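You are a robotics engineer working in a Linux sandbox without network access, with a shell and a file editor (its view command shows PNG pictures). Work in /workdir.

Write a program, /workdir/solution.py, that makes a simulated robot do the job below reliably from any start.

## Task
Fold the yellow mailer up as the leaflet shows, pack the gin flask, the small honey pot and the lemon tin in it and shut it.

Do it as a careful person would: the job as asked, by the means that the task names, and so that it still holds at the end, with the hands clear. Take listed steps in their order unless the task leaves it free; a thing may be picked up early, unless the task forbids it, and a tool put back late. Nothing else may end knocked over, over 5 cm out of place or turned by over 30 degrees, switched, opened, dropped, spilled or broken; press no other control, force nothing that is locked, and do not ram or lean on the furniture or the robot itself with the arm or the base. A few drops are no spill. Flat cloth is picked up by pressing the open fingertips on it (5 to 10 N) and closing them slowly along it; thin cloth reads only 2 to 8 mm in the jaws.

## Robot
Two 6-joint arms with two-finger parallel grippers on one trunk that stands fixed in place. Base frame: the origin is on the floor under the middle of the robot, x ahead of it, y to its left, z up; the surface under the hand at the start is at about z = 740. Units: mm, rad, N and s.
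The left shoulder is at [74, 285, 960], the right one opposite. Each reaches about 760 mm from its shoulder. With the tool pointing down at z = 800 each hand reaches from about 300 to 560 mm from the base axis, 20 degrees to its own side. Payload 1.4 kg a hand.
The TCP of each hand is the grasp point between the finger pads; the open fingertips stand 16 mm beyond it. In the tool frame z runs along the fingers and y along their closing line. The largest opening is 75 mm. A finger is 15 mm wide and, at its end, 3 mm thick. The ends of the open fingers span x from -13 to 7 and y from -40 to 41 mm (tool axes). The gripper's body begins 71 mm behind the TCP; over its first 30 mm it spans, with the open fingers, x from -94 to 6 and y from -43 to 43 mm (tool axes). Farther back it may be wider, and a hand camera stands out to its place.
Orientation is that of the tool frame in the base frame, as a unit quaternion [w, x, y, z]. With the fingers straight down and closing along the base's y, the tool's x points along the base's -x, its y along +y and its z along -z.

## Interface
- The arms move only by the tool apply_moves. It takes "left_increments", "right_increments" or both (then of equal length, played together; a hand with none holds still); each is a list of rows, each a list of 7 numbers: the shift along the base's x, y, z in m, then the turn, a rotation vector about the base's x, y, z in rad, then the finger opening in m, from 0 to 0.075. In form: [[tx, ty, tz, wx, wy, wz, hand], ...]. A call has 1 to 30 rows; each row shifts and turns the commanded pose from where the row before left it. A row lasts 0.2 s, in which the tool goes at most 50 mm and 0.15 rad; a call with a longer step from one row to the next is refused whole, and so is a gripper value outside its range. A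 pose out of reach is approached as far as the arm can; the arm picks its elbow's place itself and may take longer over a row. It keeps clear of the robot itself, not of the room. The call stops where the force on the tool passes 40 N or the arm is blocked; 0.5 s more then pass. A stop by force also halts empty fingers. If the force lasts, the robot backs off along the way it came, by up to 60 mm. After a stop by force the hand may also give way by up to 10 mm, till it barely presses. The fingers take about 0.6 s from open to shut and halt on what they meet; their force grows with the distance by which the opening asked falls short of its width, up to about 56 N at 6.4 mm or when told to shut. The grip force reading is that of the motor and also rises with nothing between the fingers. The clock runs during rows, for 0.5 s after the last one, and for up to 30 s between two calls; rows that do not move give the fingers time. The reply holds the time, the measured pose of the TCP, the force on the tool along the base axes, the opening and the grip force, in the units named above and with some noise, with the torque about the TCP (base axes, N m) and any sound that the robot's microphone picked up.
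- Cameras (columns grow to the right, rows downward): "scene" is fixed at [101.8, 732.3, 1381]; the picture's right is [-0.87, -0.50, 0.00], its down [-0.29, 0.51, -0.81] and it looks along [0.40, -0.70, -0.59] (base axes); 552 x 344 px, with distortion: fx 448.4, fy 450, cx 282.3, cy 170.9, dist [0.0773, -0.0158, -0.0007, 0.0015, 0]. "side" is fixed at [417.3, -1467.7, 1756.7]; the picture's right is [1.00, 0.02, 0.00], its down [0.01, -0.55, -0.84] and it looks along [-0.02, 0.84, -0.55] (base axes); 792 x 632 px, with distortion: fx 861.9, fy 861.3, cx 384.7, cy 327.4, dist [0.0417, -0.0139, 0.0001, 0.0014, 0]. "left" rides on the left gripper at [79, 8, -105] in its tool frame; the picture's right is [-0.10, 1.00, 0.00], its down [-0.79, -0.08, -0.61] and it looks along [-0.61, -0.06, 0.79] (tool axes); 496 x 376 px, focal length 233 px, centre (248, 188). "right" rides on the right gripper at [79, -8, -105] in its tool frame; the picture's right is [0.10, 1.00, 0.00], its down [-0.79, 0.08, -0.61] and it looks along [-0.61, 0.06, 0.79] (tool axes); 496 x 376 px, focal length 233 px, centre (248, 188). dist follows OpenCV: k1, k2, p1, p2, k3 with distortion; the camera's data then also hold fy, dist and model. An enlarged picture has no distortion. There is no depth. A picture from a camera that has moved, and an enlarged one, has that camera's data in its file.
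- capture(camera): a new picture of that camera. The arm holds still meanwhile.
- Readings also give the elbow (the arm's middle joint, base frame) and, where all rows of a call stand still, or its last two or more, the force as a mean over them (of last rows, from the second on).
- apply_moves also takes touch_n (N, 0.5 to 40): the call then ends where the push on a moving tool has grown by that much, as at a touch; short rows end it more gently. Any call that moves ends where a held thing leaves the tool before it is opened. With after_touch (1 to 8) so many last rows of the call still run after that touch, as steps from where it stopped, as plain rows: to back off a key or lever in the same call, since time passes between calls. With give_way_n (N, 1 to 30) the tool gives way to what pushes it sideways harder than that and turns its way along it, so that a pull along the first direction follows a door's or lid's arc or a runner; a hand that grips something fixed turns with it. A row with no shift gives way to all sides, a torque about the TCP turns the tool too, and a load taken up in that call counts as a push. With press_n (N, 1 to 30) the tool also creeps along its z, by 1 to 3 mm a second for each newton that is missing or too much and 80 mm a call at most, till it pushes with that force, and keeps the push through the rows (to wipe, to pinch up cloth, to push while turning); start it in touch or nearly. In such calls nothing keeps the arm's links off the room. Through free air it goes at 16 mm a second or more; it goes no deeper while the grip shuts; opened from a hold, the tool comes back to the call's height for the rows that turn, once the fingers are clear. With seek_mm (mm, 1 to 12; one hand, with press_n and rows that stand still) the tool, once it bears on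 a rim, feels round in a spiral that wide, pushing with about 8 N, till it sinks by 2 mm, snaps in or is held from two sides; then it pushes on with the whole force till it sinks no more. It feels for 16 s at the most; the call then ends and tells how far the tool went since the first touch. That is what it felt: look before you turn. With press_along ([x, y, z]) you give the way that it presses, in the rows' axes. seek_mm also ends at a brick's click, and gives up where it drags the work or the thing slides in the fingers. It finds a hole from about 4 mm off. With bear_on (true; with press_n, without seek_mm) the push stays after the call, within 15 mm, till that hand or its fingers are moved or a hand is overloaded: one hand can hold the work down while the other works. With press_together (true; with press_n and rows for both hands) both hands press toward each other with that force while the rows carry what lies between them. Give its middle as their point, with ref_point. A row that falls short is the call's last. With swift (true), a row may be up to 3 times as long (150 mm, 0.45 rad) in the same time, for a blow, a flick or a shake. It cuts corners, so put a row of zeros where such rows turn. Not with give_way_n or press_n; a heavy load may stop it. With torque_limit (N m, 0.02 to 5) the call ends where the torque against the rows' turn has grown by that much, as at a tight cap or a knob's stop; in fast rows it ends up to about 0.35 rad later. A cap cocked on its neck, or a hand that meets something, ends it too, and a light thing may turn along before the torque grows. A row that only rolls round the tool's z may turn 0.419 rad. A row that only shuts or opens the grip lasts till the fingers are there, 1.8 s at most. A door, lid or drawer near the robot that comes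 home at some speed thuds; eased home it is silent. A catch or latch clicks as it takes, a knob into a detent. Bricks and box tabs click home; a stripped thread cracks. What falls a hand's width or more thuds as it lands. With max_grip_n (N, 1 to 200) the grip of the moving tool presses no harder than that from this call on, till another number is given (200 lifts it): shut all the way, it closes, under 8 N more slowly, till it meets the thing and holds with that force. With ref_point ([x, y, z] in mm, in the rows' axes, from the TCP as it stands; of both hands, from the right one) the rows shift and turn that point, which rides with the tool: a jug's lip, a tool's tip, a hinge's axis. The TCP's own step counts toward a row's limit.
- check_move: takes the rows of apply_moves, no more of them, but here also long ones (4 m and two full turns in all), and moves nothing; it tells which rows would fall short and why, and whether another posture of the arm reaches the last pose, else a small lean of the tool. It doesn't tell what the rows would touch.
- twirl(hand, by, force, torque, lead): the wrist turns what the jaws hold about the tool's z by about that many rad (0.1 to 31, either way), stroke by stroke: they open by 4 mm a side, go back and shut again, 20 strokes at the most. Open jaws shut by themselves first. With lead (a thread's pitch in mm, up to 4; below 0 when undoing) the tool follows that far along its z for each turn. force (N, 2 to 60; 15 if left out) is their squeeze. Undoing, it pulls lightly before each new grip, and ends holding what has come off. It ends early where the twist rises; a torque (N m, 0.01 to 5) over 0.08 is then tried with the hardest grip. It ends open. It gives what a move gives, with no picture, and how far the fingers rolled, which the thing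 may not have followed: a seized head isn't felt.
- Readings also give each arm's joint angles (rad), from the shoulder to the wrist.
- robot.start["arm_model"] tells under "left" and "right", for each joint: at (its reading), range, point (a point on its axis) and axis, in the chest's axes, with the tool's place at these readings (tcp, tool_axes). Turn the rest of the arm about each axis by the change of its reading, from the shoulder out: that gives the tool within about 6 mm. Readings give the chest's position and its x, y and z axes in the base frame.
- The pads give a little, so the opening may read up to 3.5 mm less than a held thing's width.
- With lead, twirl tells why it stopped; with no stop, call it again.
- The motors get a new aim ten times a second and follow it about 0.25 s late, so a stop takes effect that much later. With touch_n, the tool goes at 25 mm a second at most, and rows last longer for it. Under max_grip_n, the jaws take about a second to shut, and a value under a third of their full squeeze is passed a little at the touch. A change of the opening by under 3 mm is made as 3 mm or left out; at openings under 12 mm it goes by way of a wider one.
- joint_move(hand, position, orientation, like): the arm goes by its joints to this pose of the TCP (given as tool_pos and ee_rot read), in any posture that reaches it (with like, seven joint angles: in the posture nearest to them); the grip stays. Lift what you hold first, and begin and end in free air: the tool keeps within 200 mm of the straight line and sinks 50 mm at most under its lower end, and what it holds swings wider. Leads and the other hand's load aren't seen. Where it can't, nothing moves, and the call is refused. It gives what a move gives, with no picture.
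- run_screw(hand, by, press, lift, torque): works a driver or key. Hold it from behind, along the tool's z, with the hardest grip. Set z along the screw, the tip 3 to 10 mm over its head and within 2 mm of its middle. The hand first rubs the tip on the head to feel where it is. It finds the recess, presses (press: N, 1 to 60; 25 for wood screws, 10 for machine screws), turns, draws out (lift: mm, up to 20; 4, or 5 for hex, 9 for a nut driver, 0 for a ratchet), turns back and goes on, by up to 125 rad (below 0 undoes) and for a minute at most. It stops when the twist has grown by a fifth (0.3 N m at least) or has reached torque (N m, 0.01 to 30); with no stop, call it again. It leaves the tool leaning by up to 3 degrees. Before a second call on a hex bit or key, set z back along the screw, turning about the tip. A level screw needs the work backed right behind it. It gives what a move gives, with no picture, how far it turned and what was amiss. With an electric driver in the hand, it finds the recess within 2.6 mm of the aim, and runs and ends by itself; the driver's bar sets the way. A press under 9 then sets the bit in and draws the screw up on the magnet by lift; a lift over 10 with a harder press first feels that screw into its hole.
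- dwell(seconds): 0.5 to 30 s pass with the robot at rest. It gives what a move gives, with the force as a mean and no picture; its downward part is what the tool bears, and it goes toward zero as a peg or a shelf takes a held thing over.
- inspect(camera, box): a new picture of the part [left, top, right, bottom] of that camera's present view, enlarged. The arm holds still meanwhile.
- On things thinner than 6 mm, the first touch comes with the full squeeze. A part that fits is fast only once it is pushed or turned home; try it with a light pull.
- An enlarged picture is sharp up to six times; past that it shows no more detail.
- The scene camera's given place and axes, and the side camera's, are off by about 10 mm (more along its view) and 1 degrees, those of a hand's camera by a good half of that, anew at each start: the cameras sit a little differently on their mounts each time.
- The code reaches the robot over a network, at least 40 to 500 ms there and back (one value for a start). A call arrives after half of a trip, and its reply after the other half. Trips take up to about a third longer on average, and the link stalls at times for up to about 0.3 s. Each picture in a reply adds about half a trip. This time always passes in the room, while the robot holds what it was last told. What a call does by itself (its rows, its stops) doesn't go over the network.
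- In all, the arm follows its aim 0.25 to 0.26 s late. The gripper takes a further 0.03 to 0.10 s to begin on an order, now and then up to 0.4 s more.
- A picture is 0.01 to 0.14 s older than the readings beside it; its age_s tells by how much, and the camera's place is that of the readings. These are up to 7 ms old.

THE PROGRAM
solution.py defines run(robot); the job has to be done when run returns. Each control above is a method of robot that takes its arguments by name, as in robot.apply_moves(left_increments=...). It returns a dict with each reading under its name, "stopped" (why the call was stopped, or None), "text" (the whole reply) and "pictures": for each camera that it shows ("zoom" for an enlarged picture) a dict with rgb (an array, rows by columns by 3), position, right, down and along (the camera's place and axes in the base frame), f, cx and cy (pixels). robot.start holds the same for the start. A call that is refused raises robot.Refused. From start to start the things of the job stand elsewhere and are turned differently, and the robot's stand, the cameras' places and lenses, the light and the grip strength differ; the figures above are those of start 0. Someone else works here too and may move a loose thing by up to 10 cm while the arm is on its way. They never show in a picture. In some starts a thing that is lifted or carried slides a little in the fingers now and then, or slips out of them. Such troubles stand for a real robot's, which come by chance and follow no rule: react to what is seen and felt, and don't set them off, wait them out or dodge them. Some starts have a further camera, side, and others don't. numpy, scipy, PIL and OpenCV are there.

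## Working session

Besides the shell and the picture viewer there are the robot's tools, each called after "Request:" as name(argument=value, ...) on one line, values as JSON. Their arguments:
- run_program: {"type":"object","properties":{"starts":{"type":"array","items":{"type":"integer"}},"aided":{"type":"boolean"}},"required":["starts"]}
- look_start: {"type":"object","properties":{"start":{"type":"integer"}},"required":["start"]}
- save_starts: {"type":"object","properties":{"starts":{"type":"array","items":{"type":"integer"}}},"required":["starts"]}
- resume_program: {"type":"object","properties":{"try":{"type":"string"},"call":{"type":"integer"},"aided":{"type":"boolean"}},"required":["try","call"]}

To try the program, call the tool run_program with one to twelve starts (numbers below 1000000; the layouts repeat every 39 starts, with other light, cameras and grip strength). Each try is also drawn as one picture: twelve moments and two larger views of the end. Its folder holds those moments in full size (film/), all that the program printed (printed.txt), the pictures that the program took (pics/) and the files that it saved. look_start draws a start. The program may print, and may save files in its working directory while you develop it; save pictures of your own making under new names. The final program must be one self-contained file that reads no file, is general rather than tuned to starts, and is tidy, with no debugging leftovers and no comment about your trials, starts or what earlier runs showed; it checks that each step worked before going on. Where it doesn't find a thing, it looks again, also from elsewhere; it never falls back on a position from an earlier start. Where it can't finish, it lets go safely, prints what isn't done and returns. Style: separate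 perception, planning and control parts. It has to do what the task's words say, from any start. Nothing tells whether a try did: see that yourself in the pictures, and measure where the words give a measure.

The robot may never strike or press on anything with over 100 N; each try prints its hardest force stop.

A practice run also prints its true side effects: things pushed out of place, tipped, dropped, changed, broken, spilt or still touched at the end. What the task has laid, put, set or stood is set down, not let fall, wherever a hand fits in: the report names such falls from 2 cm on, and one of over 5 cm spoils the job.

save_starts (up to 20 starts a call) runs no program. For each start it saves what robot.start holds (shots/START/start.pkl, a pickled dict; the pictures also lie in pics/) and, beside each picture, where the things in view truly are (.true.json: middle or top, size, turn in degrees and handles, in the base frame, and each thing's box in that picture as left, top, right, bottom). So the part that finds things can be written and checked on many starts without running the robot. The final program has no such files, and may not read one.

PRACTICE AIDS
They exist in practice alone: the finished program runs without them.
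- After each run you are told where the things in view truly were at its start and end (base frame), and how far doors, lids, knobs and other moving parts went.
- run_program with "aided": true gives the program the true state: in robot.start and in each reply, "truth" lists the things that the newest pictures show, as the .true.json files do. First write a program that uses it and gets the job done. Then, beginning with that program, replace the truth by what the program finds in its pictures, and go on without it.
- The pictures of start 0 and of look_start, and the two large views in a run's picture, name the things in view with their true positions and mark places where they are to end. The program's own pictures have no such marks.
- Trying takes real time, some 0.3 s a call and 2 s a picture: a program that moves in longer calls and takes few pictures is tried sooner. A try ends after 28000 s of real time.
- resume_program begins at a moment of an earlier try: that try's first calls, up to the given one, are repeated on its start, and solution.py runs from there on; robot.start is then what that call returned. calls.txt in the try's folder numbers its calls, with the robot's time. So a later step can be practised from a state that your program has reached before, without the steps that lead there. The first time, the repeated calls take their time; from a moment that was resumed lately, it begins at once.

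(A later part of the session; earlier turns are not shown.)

Request:
run_program(starts=[265,266,267,268,270,271,272,273,274,275,276,299])

```text
start 265: the program ran to its end; ended at 1862 s after 722 calls; force stops 0; side effects: none; picture: runs/171_start265/film.png
truly, at the start (base frame, mm): yellow mailer middle [468.0, 51.0, 741.0], turned -119.0 degrees; gin flask middle [542.0, 301.0, 751.0], turned -113.0 degrees; yellow mailer inside top [472.0, 49.0, 743.0], turned -119.0 degrees; small honey pot middle [632.0, -155.0, 756.0], turned -72.0 degrees; lemon tin middle [725.0, -265.0, 749.0], turned 34.0 degrees; yellow mailer front wall middle [396.0, 92.0, 741.0], turned to 0.0 degrees (shut 90.0, open 0.0); yellow mailer left front ear middle [453.0, 190.0, 741.0], turned to -0.0 degrees (shut 90.0, open 0.0); yellow mailer right front ear middle [341.0, -8.0, 741.0], turned to -0.0 degrees (shut 90.0, open 0.0); yellow mailer left outer wall middle [528.0, 158.0, 741.0], turned to -0.0 degrees (shut 90.0, open 0.0); yellow mailer right outer wall middle [408.0, -56.0, 741.0], turned to -0.0 degrees (shut 90.0, open 0.0); yellow mailer left wall top middle [544.0, 186.0, 741.0], turned to 0.0 degrees (shut 90.0, open 0.0); yellow mailer right wall top middle [392.0, -84.0, 741.0], turned to 0.0 degrees (shut 90.0, open 0.0); yellow mailer left inner wall middle [560.0, 214.0, 741.0], turned to 0.0 degrees (shut 90.0, open 0.0); yellow mailer right inner wall middle [377.0, -112.0, 741.0], turned to 0.0 degrees (shut 90.0, open 0.0); yellow mailer back wall middle [541.0, 11.0, 741.0], turned to -0.0 degrees (shut 90.0, open 0.0); yellow mailer left back ear middle [595.0, 110.0, 741.0], turned to 0.0 degrees (shut 90.0, open 0.0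)
truly, at the end (base frame, mm): yellow mailer middle [412.0, -1.0, 741.0], turned -93.0 degrees; gin flask middle [437.0, 11.0, 754.0], turned 177.0 degrees; yellow mailer inside top [416.0, -2.0, 743.0], turned -93.0 degrees; small honey pot middle [390.0, 36.0, 759.0], turned -87.0 degrees; lemon tin middle [397.0, -46.0, 752.0], turned 15.0 degrees; yellow mailer right wall top middle [407.0, -91.0, 800.0], turned to 81.9 degrees (shut 90.0, open 0.0); yellow mailer left wall top middle [417.0, 89.0, 800.0], turned to 80.6 degrees (shut 90.0, open 0.0); yellow mailer left front ear middle [386.0, 90.0, 769.0], turned to 89.5 degrees (shut 90.0, open 0.0); yellow mailer right front ear middle [376.0, -90.0, 769.0], turned to 89.5 degrees (shut 90.0, open 0.0); yellow mailer right lid wing middle [408.0, -82.0, 776.0], turned to 92.5 degrees (shut 90.0, open 0.0); yellow mailer right outer wall middle [407.0, -95.0, 771.0], turned to 89.6 degrees (shut 90.0, open 0.0); yellow mailer left lid wing middle [417.0, 80.0, 776.0], turned to 92.1 degrees (shut 90.0, open 0.0); yellow mailer left outer wall middle [417.0, 92.0, 771.0], turned to 89.6 degrees (shut 90.0, open 0.0); yellow mailer right inner wall middle [407.0, -88.0, 772.0], turned to 97.3 degrees (shut 90.0, open 0.0); yellow mailer left inner wall middle [416.0, 85.0, 772.0], turned to 98.6 degrees (shut 90.0, open 0.0); yellow mailer right back ear middle [437.0, -93.0, 769.0], turned to 89.5 degrees (shut 90.0, open 0.0)
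truly, parts that move: yellow mailer front wall turns from 90 (shut) to 0 (open) degrees: 0 at the start, -0.3 to 92.5 on the way, 89.2 at the end; yellow mailer left front ear turns from 90 (shut) to 0 (open) degrees: -0 at the start, -0 to 172 on the way, 89.5 at the end; yellow mailer right front ear turns from 90 (shut) to 0 (open) degrees: -0 at the start, -0 to 172 on the way, 89.5 at the end; yellow mailer left outer wall turns from 90 (shut) to 0 (open) degrees: -0 at the start, -0 to 90.6 on the way, 89.6 at the end; yellow mailer right outer wall turns from 90 (shut) to 0 (open) degrees: -0 at the start, -0 to 90.5 on the way, 89.6 at the end; yellow mailer left wall top turns from 90 (shut) to 0 (open) degrees: 0 at the start, 0 to 98.4 on the way, 80.6 at the end; yellow mailer right wall top turns from 90 (shut) to 0 (open) degrees: 0 at the start, 0 to 98.4 on the way, 81.9 at the end; yellow mailer left inner wall turns from 90 (shut) to 0 (open) degrees: 0 at the start, 0 to 107.6 on the way, 98.6 at the end
The mailer is folded, packed and shut.

start 266: the program ran to its end; ended at 1580 s after 646 calls; force stops 0; side effects: none; picture: runs/171_start266/film.png
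truly, at the start (base frame, mm): yellow mailer middle [444.0, 64.0, 741.0], turned 136.0 degrees; gin flask middle [395.0, 315.0, 751.0], turned -78.0 degrees; yellow mailer inside top [442.0, 61.0, 743.0], turned 136.0 degrees; small honey pot middle [451.0, -322.0, 756.0], turned 143.0 degrees; lemon tin middle [478.0, -180.0, 749.0], turned -137.0 degrees; yellow mailer left lid wing middle [405.0, -127.0, 741.0], turned to 0.0 degrees (shut 90.0, open 0.0); yellow mailer right back ear middle [306.0, 83.0, 741.0], turned to 0.0 degrees (shut 90.0, open 0.0); yellow mailer right outer wall middle [356.0, 148.0, 741.0], turned to -0.0 degrees (shut 90.0, open 0.0); yellow mailer right wall top middle [333.0, 171.0, 741.0], turned to 0.0 degrees (shut 90.0, open 0.0); yellow mailer right inner wall middle [310.0, 193.0, 741.0], turned to 0.0 degrees (shut 90.0, open 0.0); yellow mailer tuck flap middle [277.0, -111.0, 741.0], turned to -0.0 degrees (shut 90.0, open 0.0); yellow mailer lid middle [331.0, -55.0, 741.0], turned to -0.0 degrees (shut 90.0, open 0.0); yellow mailer left back ear middle [470.0, -74.0, 741.0], turned to 0.0 degrees (shut 90.0, open 0.0); yellow mailer right lid wing middle [256.0, 16.0, 741.0], turned to 0.0 degrees (shut 90.0, open 0.0); yellow mailer right front ear middle [419.0, 201.0, 741.0], turned to -0.0 degrees (shut 90.0, open 0.0); yellow mailer back wall middle [387.0, 3.0, 741.0], turned to -0.0 degrees (shut 90.0, open 0.0)
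truly, at the end (base frame, mm): yellow mailer middle [421.0, -1.0, 741.0], turned -90.0 degrees; gin flask middle [445.0, 11.0, 754.0], turned -180.0 degrees; yellow mailer inside top [425.0, -1.0, 743.0], turned -90.0 degrees; small honey pot middle [397.0, 33.0, 759.0], turned 129.0 degrees; lemon tin middle [411.0, -52.0, 752.0], turned -150.0 degrees; yellow mailer right wall top middle [422.0, -91.0, 800.0], turned to 81.3 degrees (shut 90.0, open 0.0); yellow mailer left wall top middle [421.0, 89.0, 800.0], turned to 81.1 degrees (shut 90.0, open 0.0); yellow mailer left front ear middle [390.0, 89.0, 769.0], turned to 89.5 degrees (shut 90.0, open 0.0); yellow mailer right front ear middle [391.0, -92.0, 769.0], turned to 89.5 degrees (shut 90.0, open 0.0); yellow mailer right lid wing middle [422.0, -82.0, 776.0], turned to 92.1 degrees (shut 90.0, open 0.0); yellow mailer right outer wall middle [422.0, -95.0, 771.0], turned to 89.6 degrees (shut 90.0, open 0.0); yellow mailer left lid wing middle [421.0, 79.0, 776.0], turned to 93.6 degrees (shut 90.0, open 0.0); yellow mailer left outer wall middle [420.0, 92.0, 771.0], turned to 89.6 degrees (shut 90.0, open 0.0); yellow mailer right inner wall middle [422.0, -88.0, 772.0], turned to 97.9 degrees (shut 90.0, open 0.0); yellow mailer left inner wall middle [421.0, 85.0, 772.0], turned to 98.1 degrees (shut 90.0, open 0.0); yellow mailer right back ear middle [452.0, -91.0, 769.0], turned to 89.5 degrees (shut 90.0, open 0.0)
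truly, parts that move: yellow mailer left lid wing turns from 90 (shut) to 0 (open) degrees: 0 at the start, -1.2 to 172 on the way, 93.6 at the end; yellow mailer right back ear turns from 90 (shut) to 0 (open) degrees: 0 at the start, 0 to 172 on the way, 89.5 at the end; yellow mailer right outer wall turns from 90 (shut) to 0 (open) degrees: -0 at the start, -0 to 90.4 on the way, 89.6 at the end; yellow mailer right wall top turns from 90 (shut) to 0 (open) degrees: 0 at the start, 0 to 97.9 on the way, 81.3 at the end; yellow mailer right inner wall turns from 90 (shut) to 0 (open) degrees: 0 at the start, 0 to 105.4 on the way, 97.9 at the end; yellow mailer tuck flap turns from 90 (shut) to 0 (open) degrees: -0 at the start, -0 to 124 on the way, 88.3 at the end; yellow mailer lid turns from 90 (shut) to 0 (open) degrees: -0 at the start, -1.4 to 91.3 on the way, 91.2 at the end; yellow mailer left back ear turns from 90 (shut) to 0 (open) degrees: 0 at the start, 0 to 172 on the way, 89.5 at the end
The mailer is folded, packed and shut.

start 267: the program ran to its end; ended at 1729 s after 755 calls; force stops 0; side effects: none; picture: runs/171_start267/film.png
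truly, at the start (base frame, mm): yellow mailer middle [462.0, -87.0, 741.0], turned 148.0 degrees; gin flask middle [257.0, 235.0, 751.0], turned 114.0 degrees; yellow mailer inside top [460.0, -90.0, 743.0], turned 148.0 degrees; small honey pot middle [286.0, -316.0, 756.0], turned 137.0 degrees; lemon tin middle [291.0, -419.0, 749.0], turned 38.0 degrees; yellow mailer tuck flap middle [333.0, -291.0, 741.0], turned to -0.0 degrees (shut 90.0, open 0.0); yellow mailer right inner wall middle [304.0, 13.0, 741.0], turned to 0.0 degrees (shut 90.0, open 0.0); yellow mailer right wall top middle [331.0, -4.0, 741.0], turned to 0.0 degrees (shut 90.0, open 0.0); yellow mailer lid middle [375.0, -226.0, 741.0], turned to -0.0 degrees (shut 90.0, open 0.0); yellow mailer right outer wall middle [359.0, -21.0, 741.0], turned to -0.0 degrees (shut 90.0, open 0.0); yellow mailer left lid wing middle [462.0, -281.0, 741.0], turned to 0.0 degrees (shut 90.0, open 0.0); yellow mailer right back ear middle [323.0, -95.0, 741.0], turned to 0.0 degrees (shut 90.0, open 0.0); yellow mailer right lid wing middle [287.0, -171.0, 741.0], turned to 0.0 degrees (shut 90.0, open 0.0); yellow mailer right front ear middle [410.0, 43.0, 741.0], turned to -0.0 degrees (shut 90.0, open 0.0); yellow mailer back wall middle [418.0, -157.0, 741.0], turned to -0.0 degrees (shut 90.0, open 0.0); yellow mailer left back ear middle [515.0, -216.0, 741.0], turned to 0.0 degrees (shut 90.0, open 0.0)
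truly, at the end (base frame, mm): yellow mailer middle [415.0, 15.0, 741.0], turned -88.0 degrees; gin flask middle [435.0, -2.0, 754.0], turned 1.0 degrees; yellow mailer inside top [419.0, 16.0, 743.0], turned -88.0 degrees; yellow mailer left wall top middle [411.0, 106.0, 800.0], turned to 81.9 degrees (shut 90.0, open 0.0); yellow mailer right wall top middle [418.0, -75.0, 800.0], turned to 81.6 degrees (shut 90.0, open 0.0); yellow mailer left front ear middle [380.0, 104.0, 769.0], turned to 89.5 degrees (shut 90.0, open 0.0); yellow mailer right front ear middle [388.0, -76.0, 769.0], turned to 89.5 degrees (shut 90.0, open 0.0); yellow mailer left lid wing middle [412.0, 97.0, 776.0], turned to 92.3 degrees (shut 90.0, open 0.0); yellow mailer left outer wall middle [411.0, 109.0, 771.0], turned to 89.6 degrees (shut 90.0, open 0.0); yellow mailer left inner wall middle [411.0, 102.0, 772.0], turned to 97.3 degrees (shut 90.0, open 0.0); yellow mailer right lid wing middle [419.0, -66.0, 776.0], turned to 91.3 degrees (shut 90.0, open 0.0); yellow mailer right outer wall middle [418.0, -78.0, 771.0], turned to 89.6 degrees (shut 90.0, open 0.0); yellow mailer right inner wall middle [418.0, -71.0, 772.0], turned to 97.6 degrees (shut 90.0, open 0.0); yellow mailer left back ear middle [441.0, 107.0, 769.0], turned to 89.5 degrees (shut 90.0, open 0.0); yellow mailer right back ear middle [448.0, -73.0, 769.0], turned to 89.5 degrees (shut 90.0, open 0.0); yellow mailer lid middle [415.0, 15.0, 797.0], turned to 91.3 degrees (shut 90.0, open 0.0)
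truly, parts that move: yellow mailer tuck flap turns from 90 (shut) to 0 (open) degrees: -0 at the start, -0 to 121 on the way, 88.2 at the end; yellow mailer right inner wall turns from 90 (shut) to 0 (open) degrees: 0 at the start, 0 to 108.8 on the way, 97.6 at the end; yellow mailer right wall top turns from 90 (shut) to 0 (open) degrees: 0 at the start, 0 to 98.8 on the way, 81.6 at the end; yellow mailer lid turns from 90 (shut) to 0 (open) degrees: -0 at the start, -1.4 to 91.3 on the way, 91.3 at the end; yellow mailer right outer wall turns from 90 (shut) to 0 (open) degrees: -0 at the start, -0 to 90.5 on the way, 89.6 at the end; yellow mailer left lid wing turns from 90 (shut) to 0 (open) degrees: 0 at the start, 0 to 172 on the way, 92.3 at the end; yellow mailer right back ear turns from 90 (shut) to 0 (open) degrees: 0 at the start, 0 to 172 on the way, 89.5 at the end; yellow mailer right lid wing turns from 90 (shut) to 0 (open) degrees: 0 at the start, -1.5 to 172 on the way, 91.3 at the end
Setback while trying to shut the lid: a move would meet a fixture with its right hand.
The mailer is folded, packed and shut.

start 268: the program ran to its end; ended at 1453 s after 646 calls; force stops 0; side effects: none; picture: runs/171_start268/film.png
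truly, at the start (base frame, mm): yellow mailer middle [385.0, -103.0, 741.0], turned -74.0 degrees; gin flask middle [371.0, 342.0, 751.0], turned -63.0 degrees; yellow mailer inside top [389.0, -101.0, 743.0], turned -74.0 degrees; small honey pot middle [493.0, -355.0, 756.0], turned -174.0 degrees; lemon tin middle [539.0, -272.0, 749.0], turned -101.0 degrees; yellow mailer left front ear middle [275.0, -17.0, 741.0], turned to -0.0 degrees (shut 90.0, open 0.0); yellow mailer right inner wall middle [438.0, -282.0, 741.0], turned to 0.0 degrees (shut 90.0, open 0.0); yellow mailer right wall top middle [429.0, -251.0, 741.0], turned to 0.0 degrees (shut 90.0, open 0.0); yellow mailer left wall top middle [342.0, 46.0, 741.0], turned to 0.0 degrees (shut 90.0, open 0.0); yellow mailer right front ear middle [339.0, -235.0, 741.0], turned to -0.0 degrees (shut 90.0, open 0.0); yellow mailer left inner wall middle [333.0, 76.0, 741.0], turned to 0.0 degrees (shut 90.0, open 0.0); yellow mailer left outer wall middle [351.0, 15.0, 741.0], turned to -0.0 degrees (shut 90.0, open 0.0); yellow mailer right outer wall middle [420.0, -220.0, 741.0], turned to -0.0 degrees (shut 90.0, open 0.0); yellow mailer front wall middle [306.0, -126.0, 741.0], turned to 0.0 degrees (shut 90.0, open 0.0); yellow mailer left back ear middle [432.0, 29.0, 741.0], turned to 0.0 degrees (shut 90.0, open 0.0); yellow mailer right back ear middle [496.0, -189.0, 741.0], turned to 0.0 degrees (shut 90.0, open 0.0)
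truly, at the end (base frame, mm): yellow mailer middle [403.0, 13.0, 741.0], turned -88.0 degrees; gin flask middle [425.0, 31.0, 754.0], turned -179.0 degrees; yellow mailer inside top [407.0, 13.0, 743.0], turned -88.0 degrees; lemon tin middle [391.0, -31.0, 752.0], turned 154.0 degrees; yellow mailer left wall top middle [400.0, 103.0, 800.0], turned to 80.2 degrees (shut 90.0, open 0.0); yellow mailer right wall top middle [406.0, -77.0, 800.0], turned to 81.1 degrees (shut 90.0, open 0.0); yellow mailer left front ear middle [369.0, 102.0, 769.0], turned to 89.5 degrees (shut 90.0, open 0.0); yellow mailer left lid wing middle [401.0, 93.0, 776.0], turned to 94.1 degrees (shut 90.0, open 0.0); yellow mailer left outer wall middle [399.0, 106.0, 771.0], turned to 89.6 degrees (shut 90.0, open 0.0); yellow mailer left inner wall middle [400.0, 99.0, 772.0], turned to 99.0 degrees (shut 90.0, open 0.0); yellow mailer right lid wing middle [407.0, -68.0, 776.0], turned to 91.6 degrees (shut 90.0, open 0.0); yellow mailer right outer wall middle [406.0, -80.0, 771.0], turned to 89.6 degrees (shut 90.0, open 0.0); yellow mailer right inner wall middle [406.0, -73.0, 772.0], turned to 98.1 degrees (shut 90.0, open 0.0); yellow mailer left back ear middle [429.0, 104.0, 769.0], turned to 89.5 degrees (shut 90.0, open 0.0); yellow mailer right back ear middle [436.0, -76.0, 769.0], turned to 89.5 degrees (shut 90.0, open 0.0); yellow mailer lid middle [403.0, 13.0, 797.0], turned to 91.3 degrees (shut 90.0, open 0.0)
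truly, parts that move: yellow mailer left front ear turns from 90 (shut) to 0 (open) degrees: -0 at the start, -0 to 172 on the way, 89.5 at the end; yellow mailer right inner wall turns from 90 (shut) to 0 (open) degrees: 0 at the start, 0 to 111.7 on the way, 98.1 at the end; yellow mailer right wall top turns from 90 (shut) to 0 (open) degrees: 0 at the start, 0 to 99 on the way, 81.1 at the end; yellow mailer left wall top turns from 90 (shut) to 0 (open) degrees: 0 at the start, 0 to 88.9 on the way, 80.2 at the end; yellow mailer right front ear turns from 90 (shut) to 0 (open) degrees: -0 at the start, -0 to 172 on the way, 89.5 at the end; yellow mailer left inner wall turns from 90 (shut) to 0 (open) degrees: 0 at the start, 0 to 106 on the way, 99 at the end; yellow mailer left outer wall turns from 90 (shut) to 0 (open) degrees: -0 at the start, -0 to 90.5 on the way, 89.6 at the end; yellow mailer right outer wall turns from 90 (shut) to 0 (open) degrees: -0 at the start, -0 to 90.6 on the way, 89.6 at the end
The mailer is folded, packed and shut.

start 270: the program ran to its end; ended at 1785 s after 745 calls; force stops 0; side effects: none; picture: runs/171_start270/film.png
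truly, at the start (base frame, mm): yellow mailer middle [371.0, 23.0, 741.0], turned 156.0 degrees; gin flask middle [309.0, 296.0, 751.0], turned -167.0 degrees; yellow mailer inside top [370.0, 19.0, 743.0], turned 156.0 degrees; small honey pot middle [376.0, -388.0, 756.0], turned 73.0 degrees; lemon tin middle [468.0, -287.0, 749.0], turned -69.0 degrees; yellow mailer left lid wing middle [399.0, -170.0, 741.0], turned to 0.0 degrees (shut 90.0, open 0.0); yellow mailer lid middle [305.0, -128.0, 741.0], turned to -0.0 degrees (shut 90.0, open 0.0); yellow mailer tuck flap middle [274.0, -199.0, 741.0], turned to -0.0 degrees (shut 90.0, open 0.0); yellow mailer left back ear middle [442.0, -98.0, 741.0], turned to 0.0 degrees (shut 90.0, open 0.0); yellow mailer back wall middle [338.0, -53.0, 741.0], turned to -0.0 degrees (shut 90.0, open 0.0); yellow mailer right outer wall middle [259.0, 72.0, 741.0], turned to -0.0 degrees (shut 90.0, open 0.0); yellow mailer right lid wing middle [210.0, -87.0, 741.0], turned to 0.0 degrees (shut 90.0, open 0.0); yellow mailer right wall top middle [229.0, 85.0, 741.0], turned to -0.0 degrees (shut 90.0, open 0.0); yellow mailer right back ear middle [234.0, -6.0, 741.0], turned to 0.0 degrees (shut 90.0, open 0.0); yellow mailer right inner wall middle [200.0, 98.0, 741.0], turned to -0.0 degrees (shut 90.0, open 0.0); yellow mailer right front ear middle [300.0, 143.0, 741.0], turned to -0.0 degrees (shut 90.0, open 0.0)
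truly, at the end (base frame, mm): yellow mailer middle [413.0, -15.0, 741.0], turned -94.0 degrees; gin flask middle [438.0, -2.0, 754.0], turned 176.0 degrees; yellow mailer inside top [417.0, -16.0, 743.0], turned -94.0 degrees; small honey pot middle [391.0, 23.0, 759.0], turned 56.0 degrees; lemon tin middle [397.0, -60.0, 752.0], turned -85.0 degrees; yellow mailer right wall top middle [407.0, -105.0, 800.0], turned to 81.8 degrees (shut 90.0, open 0.0); yellow mailer left wall top middle [419.0, 75.0, 800.0], turned to 81.4 degrees (shut 90.0, open 0.0); yellow mailer left front ear middle [388.0, 77.0, 769.0], turned to 89.5 degrees (shut 90.0, open 0.0); yellow mailer right front ear middle [376.0, -103.0, 769.0], turned to 89.5 degrees (shut 90.0, open 0.0); yellow mailer right lid wing middle [408.0, -96.0, 776.0], turned to 91.8 degrees (shut 90.0, open 0.0); yellow mailer right outer wall middle [407.0, -109.0, 771.0], turned to 89.6 degrees (shut 90.0, open 0.0); yellow mailer left lid wing middle [419.0, 65.0, 776.0], turned to 94.5 degrees (shut 90.0, open 0.0); yellow mailer right inner wall middle [407.0, -101.0, 772.0], turned to 97.5 degrees (shut 90.0, open 0.0); yellow mailer left outer wall middle [419.0, 78.0, 771.0], turned to 89.6 degrees (shut 90.0, open 0.0); yellow mailer left inner wall middle [419.0, 71.0, 772.0], turned to 97.8 degrees (shut 90.0, open 0.0); yellow mailer right back ear middle [437.0, -107.0, 769.0], turned to 89.5 degrees (shut 90.0, open 0.0)
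truly, parts that move: yellow mailer left lid wing turns from 90 (shut) to 0 (open) degrees: 0 at the start, -1.4 to 172 on the way, 94.5 at the end; yellow mailer lid turns from 90 (shut) to 0 (open) degrees: -0 at the start, -1.2 to 91.3 on the way, 91.3 at the end; yellow mailer tuck flap turns from 90 (shut) to 0 (open) degrees: -0 at the start, -0 to 128.4 on the way, 88.3 at the end; yellow mailer left back ear turns from 90 (shut) to 0 (open) degrees: 0 at the start, 0 to 172 on the way, 89.5 at the end; yellow mailer back wall turns from 90 (shut) to 0 (open) degrees: -0 at the start, -0 to 91.3 on the way, 91.2 at the end; yellow mailer right outer wall turns from 90 (shut) to 0 (open) degrees: -0 at the start, -0.1 to 90.5 on the way, 89.6 at the end; yellow mailer right lid wing turns from 90 (shut) to 0 (open) degrees: 0 at the start, 0 to 172 on the way, 91.8 at the end; yellow mailer right wall top turns from 90 (shut) to 0 (open) degrees: -0 at the start, -0 to 99.4 on the way, 81.8 at the end
The mailer is folded, packed and shut.

start 271: the program ran to its end; ended at 1375 s after 634 calls; force stops 0; side effects: none; picture: runs/171_start271/film.png
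truly, at the start (base frame, mm): yellow mailer middle [403.0, -63.0, 741.0], turned -93.0 degrees; gin flask middle [329.0, 352.0, 751.0], turned -78.0 degrees; yellow mailer inside top [407.0, -63.0, 743.0], turned -93.0 degrees; small honey pot middle [385.0, -358.0, 756.0], turned -152.0 degrees; lemon tin middle [490.0, -364.0, 749.0], turned 41.0 degrees; yellow mailer left front ear middle [329.0, 56.0, 741.0], turned to -0.0 degrees (shut 90.0, open 0.0); yellow mailer right front ear middle [315.0, -171.0, 741.0], turned to -0.0 degrees (shut 90.0, open 0.0); yellow mailer right inner wall middle [393.0, -249.0, 741.0], turned to 0.0 degrees (shut 90.0, open 0.0); yellow mailer right wall top middle [394.0, -217.0, 741.0], turned to 0.0 degrees (shut 90.0, open 0.0); yellow mailer front wall middle [321.0, -58.0, 741.0], turned to 0.0 degrees (shut 90.0, open 0.0); yellow mailer right outer wall middle [396.0, -185.0, 741.0], turned to -0.0 degrees (shut 90.0, open 0.0); yellow mailer left outer wall middle [411.0, 60.0, 741.0], turned to -0.0 degrees (shut 90.0, open 0.0); yellow mailer left wall top middle [412.0, 92.0, 741.0], turned to 0.0 degrees (shut 90.0, open 0.0); yellow mailer left inner wall middle [414.0, 124.0, 741.0], turned to 0.0 degrees (shut 90.0, open 0.0); yellow mailer right back ear middle [478.0, -181.0, 741.0], turned to 0.0 degrees (shut 90.0, open 0.0); yellow mailer left back ear middle [492.0, 46.0, 741.0], turned to 0.0 degrees (shut 90.0, open 0.0)
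truly, at the end (base frame, mm): yellow mailer middle [409.0, 5.0, 741.0], turned -90.0 degrees; gin flask middle [432.0, 18.0, 754.0], turned -179.0 degrees; yellow mailer inside top [413.0, 5.0, 743.0], turned -90.0 degrees; small honey pot middle [383.0, 43.0, 759.0], turned -170.0 degrees; lemon tin middle [398.0, -42.0, 752.0], turned 23.0 degrees; yellow mailer right wall top middle [408.0, -85.0, 800.0], turned to 82.8 degrees (shut 90.0, open 0.0); yellow mailer left wall top middle [410.0, 95.0, 800.0], turned to 82.1 degrees (shut 90.0, open 0.0); yellow mailer left front ear middle [379.0, 95.0, 769.0], turned to 89.5 degrees (shut 90.0, open 0.0); yellow mailer right front ear middle [378.0, -85.0, 769.0], turned to 89.5 degrees (shut 90.0, open 0.0); yellow mailer right lid wing middle [409.0, -76.0, 776.0], turned to 91.6 degrees (shut 90.0, open 0.0); yellow mailer left lid wing middle [410.0, 86.0, 776.0], turned to 92.1 degrees (shut 90.0, open 0.0); yellow mailer right outer wall middle [408.0, -88.0, 771.0], turned to 89.6 degrees (shut 90.0, open 0.0); yellow mailer left outer wall middle [410.0, 99.0, 771.0], turned to 89.6 degrees (shut 90.0, open 0.0); yellow mailer right inner wall middle [409.0, -81.0, 772.0], turned to 96.4 degrees (shut 90.0, open 0.0); yellow mailer left inner wall middle [410.0, 91.0, 772.0], turned to 97.2 degrees (shut 90.0, open 0.0); yellow mailer right back ear middle [438.0, -85.0, 769.0], turned to 89.5 degrees (shut 90.0, open 0.0)
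truly, parts that move: yellow mailer left front ear turns from 90 (shut) to 0 (open) degrees: -0 at the start, -0 to 172 on the way, 89.5 at the end; yellow mailer right front ear turns from 90 (shut) to 0 (open) degrees: -0 at the start, -0 to 172 on the way, 89.5 at the end; yellow mailer right inner wall turns from 90 (shut) to 0 (open) degrees: 0 at the start, 0 to 100 on the way, 96.4 at the end; yellow mailer right wall top turns from 90 (shut) to 0 (open) degrees: 0 at the start, 0 to 98.9 on the way, 82.8 at the end; yellow mailer front wall turns from 90 (shut) to 0 (open) degrees: 0 at the start, 0 to 92.6 on the way, 89.1 at the end; yellow mailer right outer wall turns from 90 (shut) to 0 (open) degrees: -0 at the start, -0 to 90.5 on the way, 89.6 at the end; yellow mailer left outer wall turns from 90 (shut) to 0 (open) degrees: -0 at the start, -0.1 to 90.6 on the way, 89.6 at the end; yellow mailer left wall top turns from 90 (shut) to 0 (open) degrees: 0 at the start, 0 to 99.1 on the way, 82.1 at the end
The mailer is folded, packed and shut.

start 272: the program ran to its end; ended at 1479 s after 666 calls; force stops 0; side effects: none; picture: runs/171_start272/film.png
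truly, at the start (base frame, mm): yellow mailer middle [339.0, 33.0, 741.0], turned -86.0 degrees; gin flask middle [399.0, 345.0, 751.0], turned 65.0 degrees; yellow mailer inside top [343.0, 34.0, 743.0], turned -86.0 degrees; small honey pot middle [262.0, -262.0, 756.0], turned -39.0 degrees; lemon tin middle [561.0, -165.0, 749.0], turned 61.0 degrees; yellow mailer left outer wall middle [331.0, 156.0, 741.0], turned to -0.0 degrees (shut 90.0, open 0.0); yellow mailer left front ear middle [250.0, 141.0, 741.0], turned to -0.0 degrees (shut 90.0, open 0.0); yellow mailer left wall top middle [328.0, 188.0, 741.0], turned to 0.0 degrees (shut 90.0, open 0.0); yellow mailer right front ear middle [266.0, -86.0, 741.0], turned to -0.0 degrees (shut 90.0, open 0.0); yellow mailer left inner wall middle [326.0, 220.0, 741.0], turned to 0.0 degrees (shut 90.0, open 0.0); yellow mailer right outer wall middle [348.0, -89.0, 741.0], turned to -0.0 degrees (shut 90.0, open 0.0); yellow mailer left back ear middle [413.0, 152.0, 741.0], turned to 0.0 degrees (shut 90.0, open 0.0); yellow mailer right wall top middle [350.0, -121.0, 741.0], turned to 0.0 degrees (shut 90.0, open 0.0); yellow mailer front wall middle [257.0, 27.0, 741.0], turned to 0.0 degrees (shut 90.0, open 0.0); yellow mailer right inner wall middle [353.0, -153.0, 741.0], turned to 0.0 degrees (shut 90.0, open 0.0); yellow mailer back wall middle [422.0, 39.0, 741.0], turned to -0.0 degrees (shut 90.0, open 0.0)
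truly, at the end (base frame, mm): yellow mailer middle [414.0, 14.0, 741.0], turned -87.0 degrees; gin flask middle [437.0, -2.0, 754.0], turned 2.0 degrees; yellow mailer inside top [418.0, 14.0, 743.0], turned -87.0 degrees; small honey pot middle [389.0, -23.0, 759.0], turned -114.0 degrees; lemon tin middle [404.0, 66.0, 752.0], turned 48.0 degrees; yellow mailer left wall top middle [410.0, 104.0, 800.0], turned to 82.6 degrees (shut 90.0, open 0.0); yellow mailer right wall top middle [418.0, -76.0, 800.0], turned to 82.3 degrees (shut 90.0, open 0.0); yellow mailer left front ear middle [380.0, 103.0, 769.0], turned to 89.5 degrees (shut 90.0, open 0.0); yellow mailer right front ear middle [388.0, -78.0, 769.0], turned to 89.5 degrees (shut 90.0, open 0.0); yellow mailer left lid wing middle [412.0, 95.0, 776.0], turned to 92.4 degrees (shut 90.0, open 0.0); yellow mailer left outer wall middle [410.0, 107.0, 771.0], turned to 89.6 degrees (shut 90.0, open 0.0); yellow mailer left inner wall middle [411.0, 100.0, 772.0], turned to 96.6 degrees (shut 90.0, open 0.0); yellow mailer right lid wing middle [419.0, -67.0, 776.0], turned to 91.8 degrees (shut 90.0, open 0.0); yellow mailer right outer wall middle [418.0, -80.0, 771.0], turned to 89.6 degrees (shut 90.0, open 0.0); yellow mailer right inner wall middle [418.0, -72.0, 772.0], turned to 96.9 degrees (shut 90.0, open 0.0); yellow mailer left back ear middle [440.0, 105.0, 769.0], turned to 89.5 degrees (shut 90.0, open 0.0)
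truly, parts that move: yellow mailer left outer wall turns from 90 (shut) to 0 (open) degrees: -0 at the start, -0.2 to 90.5 on the way, 89.6 at the end; yellow mailer left front ear turns from 90 (shut) to 0 (open) degrees: -0 at the start, -0 to 172 on the way, 89.5 at the end; yellow mailer left wall top turns from 90 (shut) to 0 (open) degrees: 0 at the start, 0 to 98.6 on the way, 82.6 at the end; yellow mailer right front ear turns from 90 (shut) to 0 (open) degrees: -0 at the start, -0 to 172 on the way, 89.5 at the end; yellow mailer left inner wall turns from 90 (shut) to 0 (open) degrees: 0 at the start, 0 to 107.1 on the way, 96.6 at the end; yellow mailer right outer wall turns from 90 (shut) to 0 (open) degrees: -0 at the start, -0 to 90.5 on the way, 89.6 at the end; yellow mailer left back ear turns from 90 (shut) to 0 (open) degrees: 0 at the start, 0 to 172 on the way, 89.5 at the end; yellow mailer right wall top turns from 90 (shut) to 0 (open) degrees: 0 at the start, 0 to 99.4 on the way, 82.3 at the end
The mailer is folded, packed and shut.

start 273: the program ran to its end; ended at 1504 s after 668 calls; force stops 0; side effects: none; picture: runs/171_start273/film.png
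truly, at the start (base frame, mm): yellow mailer middle [398.0, -63.0, 741.0], turned -98.0 degrees; gin flask middle [425.0, 259.0, 751.0], turned 180.0 degrees; yellow mailer inside top [402.0, -63.0, 743.0], turned -98.0 degrees; small honey pot middle [303.0, -439.0, 756.0], turned 156.0 degrees; lemon tin middle [421.0, -387.0, 749.0], turned 136.0 degrees; yellow mailer right inner wall middle [371.0, -247.0, 741.0], turned to 0.0 degrees (shut 90.0, open 0.0); yellow mailer right wall top middle [376.0, -216.0, 741.0], turned to 0.0 degrees (shut 90.0, open 0.0); yellow mailer right front ear middle [301.0, -163.0, 741.0], turned to -0.0 degrees (shut 90.0, open 0.0); yellow mailer right outer wall middle [381.0, -184.0, 741.0], turned to -0.0 degrees (shut 90.0, open 0.0); yellow mailer right back ear middle [463.0, -187.0, 741.0], turned to 0.0 degrees (shut 90.0, open 0.0); yellow mailer front wall middle [317.0, -50.0, 741.0], turned to 0.0 degrees (shut 90.0, open 0.0); box leaflet middle [621.0, 297.0, 873.0], turned -89.0 degrees; yellow mailer back wall middle [481.0, -75.0, 741.0], turned to -0.0 degrees (shut 90.0, open 0.0); yellow mailer left inner wall middle [426.0, 122.0, 741.0], turned to 0.0 degrees (shut 90.0, open 0.0); yellow mailer right lid wing middle [547.0, -189.0, 741.0], turned to 0.0 degrees (shut 90.0, open 0.0); yellow mailer left wall top middle [421.0, 91.0, 741.0], turned to 0.0 degrees (shut 90.0, open 0.0)
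truly, at the end (base frame, mm): yellow mailer middle [402.0, -1.0, 741.0], turned -90.0 degrees; gin flask middle [426.0, 14.0, 754.0], turned 180.0 degrees; yellow mailer inside top [406.0, -1.0, 743.0], turned -90.0 degrees; small honey pot middle [378.0, 35.0, 759.0], turned 140.0 degrees; lemon tin middle [390.0, -45.0, 752.0], turned 120.0 degrees; yellow mailer left wall top middle [403.0, 89.0, 800.0], turned to 81.3 degrees (shut 90.0, open 0.0); yellow mailer right wall top middle [402.0, -91.0, 800.0], turned to 80.7 degrees (shut 90.0, open 0.0); yellow mailer left front ear middle [372.0, 90.0, 769.0], turned to 89.5 degrees (shut 90.0, open 0.0); yellow mailer right front ear middle [371.0, -91.0, 769.0], turned to 89.5 degrees (shut 90.0, open 0.0); yellow mailer left lid wing middle [404.0, 79.0, 776.0], turned to 94.8 degrees (shut 90.0, open 0.0); yellow mailer left outer wall middle [403.0, 93.0, 771.0], turned to 89.6 degrees (shut 90.0, open 0.0); yellow mailer left inner wall middle [403.0, 86.0, 772.0], turned to 97.9 degrees (shut 90.0, open 0.0); yellow mailer right lid wing middle [403.0, -82.0, 776.0], turned to 90.8 degrees (shut 90.0, open 0.0); yellow mailer right outer wall middle [402.0, -94.0, 771.0], turned to 89.6 degrees (shut 90.0, open 0.0); yellow mailer right inner wall middle [402.0, -87.0, 772.0], turned to 98.5 degrees (shut 90.0, open 0.0); yellow mailer left back ear middle [433.0, 89.0, 769.0], turned to 89.5 degrees (shut 90.0, open 0.0)
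truly, parts that move: yellow mailer right inner wall turns from 90 (shut) to 0 (open) degrees: 0 at the start, 0 to 111.3 on the way, 98.5 at the end; yellow mailer right wall top turns from 90 (shut) to 0 (open) degrees: 0 at the start, 0 to 98.7 on the way, 80.7 at the end; yellow mailer right front ear turns from 90 (shut) to 0 (open) degrees: -0 at the start, -0 to 172 on the way, 89.5 at the end; yellow mailer right outer wall turns from 90 (shut) to 0 (open) degrees: -0 at the start, -0.1 to 90.5 on the way, 89.6 at the end; yellow mailer right back ear turns from 90 (shut) to 0 (open) degrees: 0 at the start, 0 to 172 on the way, 89.5 at the end; yellow mailer front wall turns from 90 (shut) to 0 (open) degrees: 0 at the start, 0 to 92.5 on the way, 89.3 at the end; yellow mailer back wall turns from 90 (shut) to 0 (open) degrees: -0 at the start, -0 to 91.3 on the way, 91.1 at the end; yellow mailer left inner wall turns from 90 (shut) to 0 (open) degrees: 0 at the start, 0 to 107.7 on the way, 97.9 at the end
The mailer is folded, packed and shut.

start 274: the program ran to its end; ended at 1485 s after 657 calls; force stops 0; side effects: none; picture: runs/171_start274/film.png
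truly, at the start (base frame, mm): yellow mailer middle [367.0, -8.0, 741.0], turned -72.0 degrees; gin flask middle [357.0, 418.0, 751.0], turned -175.0 degrees; yellow mailer inside top [371.0, -7.0, 743.0], turned -72.0 degrees; small honey pot middle [506.0, -270.0, 756.0], turned 35.0 degrees; lemon tin middle [581.0, -136.0, 749.0], turned -76.0 degrees; yellow mailer left inner wall middle [310.0, 169.0, 741.0], turned to 0.0 degrees (shut 90.0, open 0.0); yellow mailer left wall top middle [319.0, 139.0, 741.0], turned to 0.0 degrees (shut 90.0, open 0.0); yellow mailer left outer wall middle [329.0, 108.0, 741.0], turned to -0.0 degrees (shut 90.0, open 0.0); yellow mailer left back ear middle [410.0, 125.0, 741.0], turned to 0.0 degrees (shut 90.0, open 0.0); yellow mailer left front ear middle [255.0, 74.0, 741.0], turned to -0.0 degrees (shut 90.0, open 0.0); yellow mailer left lid wing middle [492.0, 141.0, 741.0], turned to 0.0 degrees (shut 90.0, open 0.0); yellow mailer back wall middle [447.0, 17.0, 741.0], turned to -0.0 degrees (shut 90.0, open 0.0); yellow mailer front wall middle [289.0, -34.0, 741.0], turned to 0.0 degrees (shut 90.0, open 0.0); yellow mailer lid middle [524.0, 43.0, 741.0], turned to -0.0 degrees (shut 90.0, open 0.0); absinthe glass middle [365.0, -725.0, 786.0], turned -90.0 degrees; yellow mailer tuck flap middle [598.0, 67.0, 741.0], turned to -0.0 degrees (shut 90.0, open 0.0)
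truly, at the end (base frame, mm): yellow mailer middle [396.0, -5.0, 741.0], turned -93.0 degrees; gin flask middle [421.0, 4.0, 754.0], turned 177.0 degrees; yellow mailer inside top [400.0, -5.0, 743.0], turned -93.0 degrees; small honey pot middle [373.0, 30.0, 759.0], turned 18.0 degrees; lemon tin middle [383.0, -58.0, 752.0], turned -95.0 degrees; yellow mailer right wall top middle [390.0, -95.0, 800.0], turned to 80.2 degrees (shut 90.0, open 0.0); yellow mailer left wall top middle [401.0, 85.0, 800.0], turned to 82.2 degrees (shut 90.0, open 0.0); yellow mailer left front ear middle [370.0, 87.0, 769.0], turned to 89.5 degrees (shut 90.0, open 0.0); yellow mailer right front ear middle [360.0, -93.0, 769.0], turned to 89.5 degrees (shut 90.0, open 0.0); yellow mailer left lid wing middle [401.0, 76.0, 776.0], turned to 92.3 degrees (shut 90.0, open 0.0); yellow mailer right lid wing middle [391.0, -86.0, 776.0], turned to 91.3 degrees (shut 90.0, open 0.0); yellow mailer left outer wall middle [401.0, 88.0, 771.0], turned to 89.6 degrees (shut 90.0, open 0.0); yellow mailer right outer wall middle [390.0, -98.0, 771.0], turned to 89.6 degrees (shut 90.0, open 0.0); yellow mailer left inner wall middle [401.0, 81.0, 772.0], turned to 97.0 degrees (shut 90.0, open 0.0); yellow mailer right inner wall middle [390.0, -91.0, 772.0], turned to 99.0 degrees (shut 90.0, open 0.0); yellow mailer right back ear middle [420.0, -97.0, 769.0], turned to 89.5 degrees (shut 90.0, open 0.0)
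truly, parts that move: yellow mailer left inner wall turns from 90 (shut) to 0 (open) degrees: 0 at the start, 0 to 111.3 on the way, 97 at the end; yellow mailer left wall top turns from 90 (shut) to 0 (open) degrees: 0 at the start, 0 to 98.9 on the way, 82.2 at the end; yellow mailer left outer wall turns from 90 (shut) to 0 (open) degrees: -0 at the start, -0 to 90.5 on the way, 89.6 at the end; yellow mailer left back ear turns from 90 (shut) to 0 (open) degrees: 0 at the start, 0 to 172 on the way, 89.5 at the end; yellow mailer left front ear turns from 90 (shut) to 0 (open) degrees: -0 at the start, -0 to 172 on the way, 89.5 at the end; yellow mailer left lid wing turns from 90 (shut) to 0 (open) degrees: 0 at the start, -1.4 to 172 on the way, 92.3 at the end; yellow mailer back wall turns from 90 (shut) to 0 (open) degrees: -0 at the start, -0 to 91.3 on the way, 91.3 at the end; yellow mailer front wall turns from 90 (shut) to 0 (open) degrees: 0 at the start, 0 to 92.6 on the way, 89.1 at the end
The mailer is folded, packed and shut.

start 275: the program ran to its end; ended at 1633 s after 659 calls; force stops 1, the hardest at 40 N; side effects: none; picture: runs/171_start275/film.png
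truly, at the start (base frame, mm): yellow mailer middle [287.0, -20.0, 741.0], turned -83.0 degrees; gin flask middle [414.0, 304.0, 751.0], turned -98.0 degrees; yellow mailer inside top [291.0, -19.0, 743.0], turned -83.0 degrees; small honey pot middle [298.0, -332.0, 756.0], turned 17.0 degrees; lemon tin middle [546.0, -157.0, 749.0], turned -135.0 degrees; yellow mailer right inner wall middle [309.0, -205.0, 741.0], turned to 0.0 degrees (shut 90.0, open 0.0); yellow mailer right wall top middle [305.0, -174.0, 741.0], turned to 0.0 degrees (shut 90.0, open 0.0); yellow mailer right back ear middle [381.0, -123.0, 741.0], turned to 0.0 degrees (shut 90.0, open 0.0); yellow mailer right outer wall middle [301.0, -142.0, 741.0], turned to -0.0 degrees (shut 90.0, open 0.0); yellow mailer left outer wall middle [272.0, 102.0, 741.0], turned to -0.0 degrees (shut 90.0, open 0.0); yellow mailer left wall top middle [268.0, 134.0, 741.0], turned to 0.0 degrees (shut 90.0, open 0.0); yellow mailer left front ear middle [192.0, 83.0, 741.0], turned to -0.0 degrees (shut 90.0, open 0.0); yellow mailer left inner wall middle [264.0, 165.0, 741.0], turned to 0.0 degrees (shut 90.0, open 0.0); yellow mailer left back ear middle [354.0, 103.0, 741.0], turned to 0.0 degrees (shut 90.0, open 0.0); yellow mailer right lid wing middle [463.0, -103.0, 741.0], turned to 0.0 degrees (shut 90.0, open 0.0); yellow mailer front wall middle [205.0, -30.0, 741.0], turned to -0.0 degrees (shut 90.0, open 0.0)
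truly, at the end (base frame, mm): yellow mailer middle [400.0, -8.0, 741.0], turned -89.0 degrees; gin flask middle [423.0, 4.0, 754.0], turned -180.0 degrees; yellow mailer inside top [404.0, -8.0, 743.0], turned -89.0 degrees; lemon tin middle [386.0, -55.0, 752.0], turned 122.0 degrees; yellow mailer left wall top middle [399.0, 82.0, 800.0], turned to 81.5 degrees (shut 90.0, open 0.0); yellow mailer right wall top middle [401.0, -98.0, 800.0], turned to 82.0 degrees (shut 90.0, open 0.0); yellow mailer left front ear middle [368.0, 82.0, 769.0], turned to 89.5 degrees (shut 90.0, open 0.0); yellow mailer right front ear middle [371.0, -99.0, 769.0], turned to 89.5 degrees (shut 90.0, open 0.0); yellow mailer left lid wing middle [400.0, 73.0, 776.0], turned to 92.4 degrees (shut 90.0, open 0.0); yellow mailer left outer wall middle [399.0, 85.0, 771.0], turned to 89.6 degrees (shut 90.0, open 0.0); yellow mailer left inner wall middle [399.0, 78.0, 772.0], turned to 97.7 degrees (shut 90.0, open 0.0); yellow mailer right lid wing middle [402.0, -90.0, 776.0], turned to 91.5 degrees (shut 90.0, open 0.0); yellow mailer right outer wall middle [401.0, -102.0, 771.0], turned to 89.6 degrees (shut 90.0, open 0.0); yellow mailer right inner wall middle [401.0, -95.0, 772.0], turned to 97.2 degrees (shut 90.0, open 0.0); yellow mailer left back ear middle [429.0, 82.0, 769.0], turned to 89.5 degrees (shut 90.0, open 0.0); yellow mailer right back ear middle [431.0, -98.0, 769.0], turned to 89.5 degrees (shut 90.0, open 0.0)
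truly, parts that move: yellow mailer right inner wall turns from 90 (shut) to 0 (open) degrees: 0 at the start, 0 to 111.4 on the way, 97.2 at the end; yellow mailer right wall top turns from 90 (shut) to 0 (open) degrees: 0 at the start, 0 to 99.5 on the way, 82 at the end; yellow mailer right back ear turns from 90 (shut) to 0 (open) degrees: 0 at the start, 0 to 172 on the way, 89.5 at the end; yellow mailer right outer wall turns from 90 (shut) to 0 (open) degrees: -0 at the start, -0.1 to 90.5 on the way, 89.6 at the end; yellow mailer left outer wall turns from 90 (shut) to 0 (open) degrees: -0 at the start, -0 to 90.4 on the way, 89.6 at the end; yellow mailer left wall top turns from 90 (shut) to 0 (open) degrees: 0 at the start, 0 to 98.8 on the way, 81.5 at the end; yellow mailer left front ear turns from 90 (shut) to 0 (open) degrees: -0 at the start, -0 to 172 on the way, 89.5 at the end; yellow mailer left inner wall turns from 90 (shut) to 0 (open) degrees: 0 at the start, -0.5 to 112.7 on the way, 97.7 at the end
The mailer is folded, packed and shut.

start 276: the program ran to its end; ended at 1586 s after 689 calls; force stops 0; side effects: none; picture: runs/171_start276/film.png
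truly, at the start (base frame, mm): yellow mailer middle [313.0, -54.0, 741.0], turned -86.0 degrees; gin flask middle [350.0, 309.0, 751.0], turned -67.0 degrees; yellow mailer inside top [317.0, -54.0, 743.0], turned -86.0 degrees; small honey pot middle [252.0, -378.0, 756.0], turned 10.0 degrees; lemon tin middle [386.0, -423.0, 749.0], turned 128.0 degrees; yellow mailer left outer wall middle [305.0, 68.0, 741.0], turned to -0.0 degrees (shut 90.0, open 0.0); yellow mailer left front ear middle [224.0, 54.0, 741.0], turned to -0.0 degrees (shut 90.0, open 0.0); yellow mailer front wall middle [230.0, -60.0, 741.0], turned to 0.0 degrees (shut 90.0, open 0.0); yellow mailer left wall top middle [303.0, 100.0, 741.0], turned to 0.0 degrees (shut 90.0, open 0.0); yellow mailer left back ear middle [387.0, 64.0, 741.0], turned to 0.0 degrees (shut 90.0, open 0.0); yellow mailer back wall middle [396.0, -49.0, 741.0], turned to -0.0 degrees (shut 90.0, open 0.0); yellow mailer left inner wall middle [301.0, 132.0, 741.0], turned to 0.0 degrees (shut 90.0, open 0.0); yellow mailer right front ear middle [239.0, -173.0, 741.0], turned to -0.0 degrees (shut 90.0, open 0.0); yellow mailer right outer wall middle [321.0, -177.0, 741.0], turned to -0.0 degrees (shut 90.0, open 0.0); yellow mailer right inner wall middle [325.0, -241.0, 741.0], turned to 0.0 degrees (shut 90.0, open 0.0); yellow mailer left lid wing middle [471.0, 59.0, 741.0], turned to 0.0 degrees (shut 90.0, open 0.0)
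truly, at the end (base frame, mm): yellow mailer middle [413.0, 0.0, 741.0], turned -90.0 degrees; gin flask middle [436.0, 12.0, 754.0], turned 179.0 degrees; yellow mailer inside top [417.0, 0.0, 743.0], turned -90.0 degrees; small honey pot middle [387.0, 38.0, 759.0], turned -35.0 degrees; lemon tin middle [399.0, -47.0, 752.0], turned 113.0 degrees; yellow mailer left wall top middle [413.0, 90.0, 800.0], turned to 80.2 degrees (shut 90.0, open 0.0); yellow mailer right wall top middle [413.0, -90.0, 800.0], turned to 81.6 degrees (shut 90.0, open 0.0); yellow mailer left front ear middle [382.0, 90.0, 769.0], turned to 89.5 degrees (shut 90.0, open 0.0); yellow mailer right front ear middle [383.0, -90.0, 769.0], turned to 89.5 degrees (shut 90.0, open 0.0); yellow mailer left lid wing middle [414.0, 81.0, 776.0], turned to 92.9 degrees (shut 90.0, open 0.0); yellow mailer left outer wall middle [413.0, 94.0, 771.0], turned to 89.6 degrees (shut 90.0, open 0.0); yellow mailer left inner wall middle [413.0, 87.0, 772.0], turned to 99.0 degrees (shut 90.0, open 0.0); yellow mailer right lid wing middle [414.0, -81.0, 776.0], turned to 91.9 degrees (shut 90.0, open 0.0); yellow mailer right outer wall middle [413.0, -93.0, 771.0], turned to 89.6 degrees (shut 90.0, open 0.0); yellow mailer right inner wall middle [413.0, -86.0, 772.0], turned to 97.6 degrees (shut 90.0, open 0.0); yellow mailer left back ear middle [443.0, 90.0, 769.0], turned to 89.5 degrees (shut 90.0, open 0.0)
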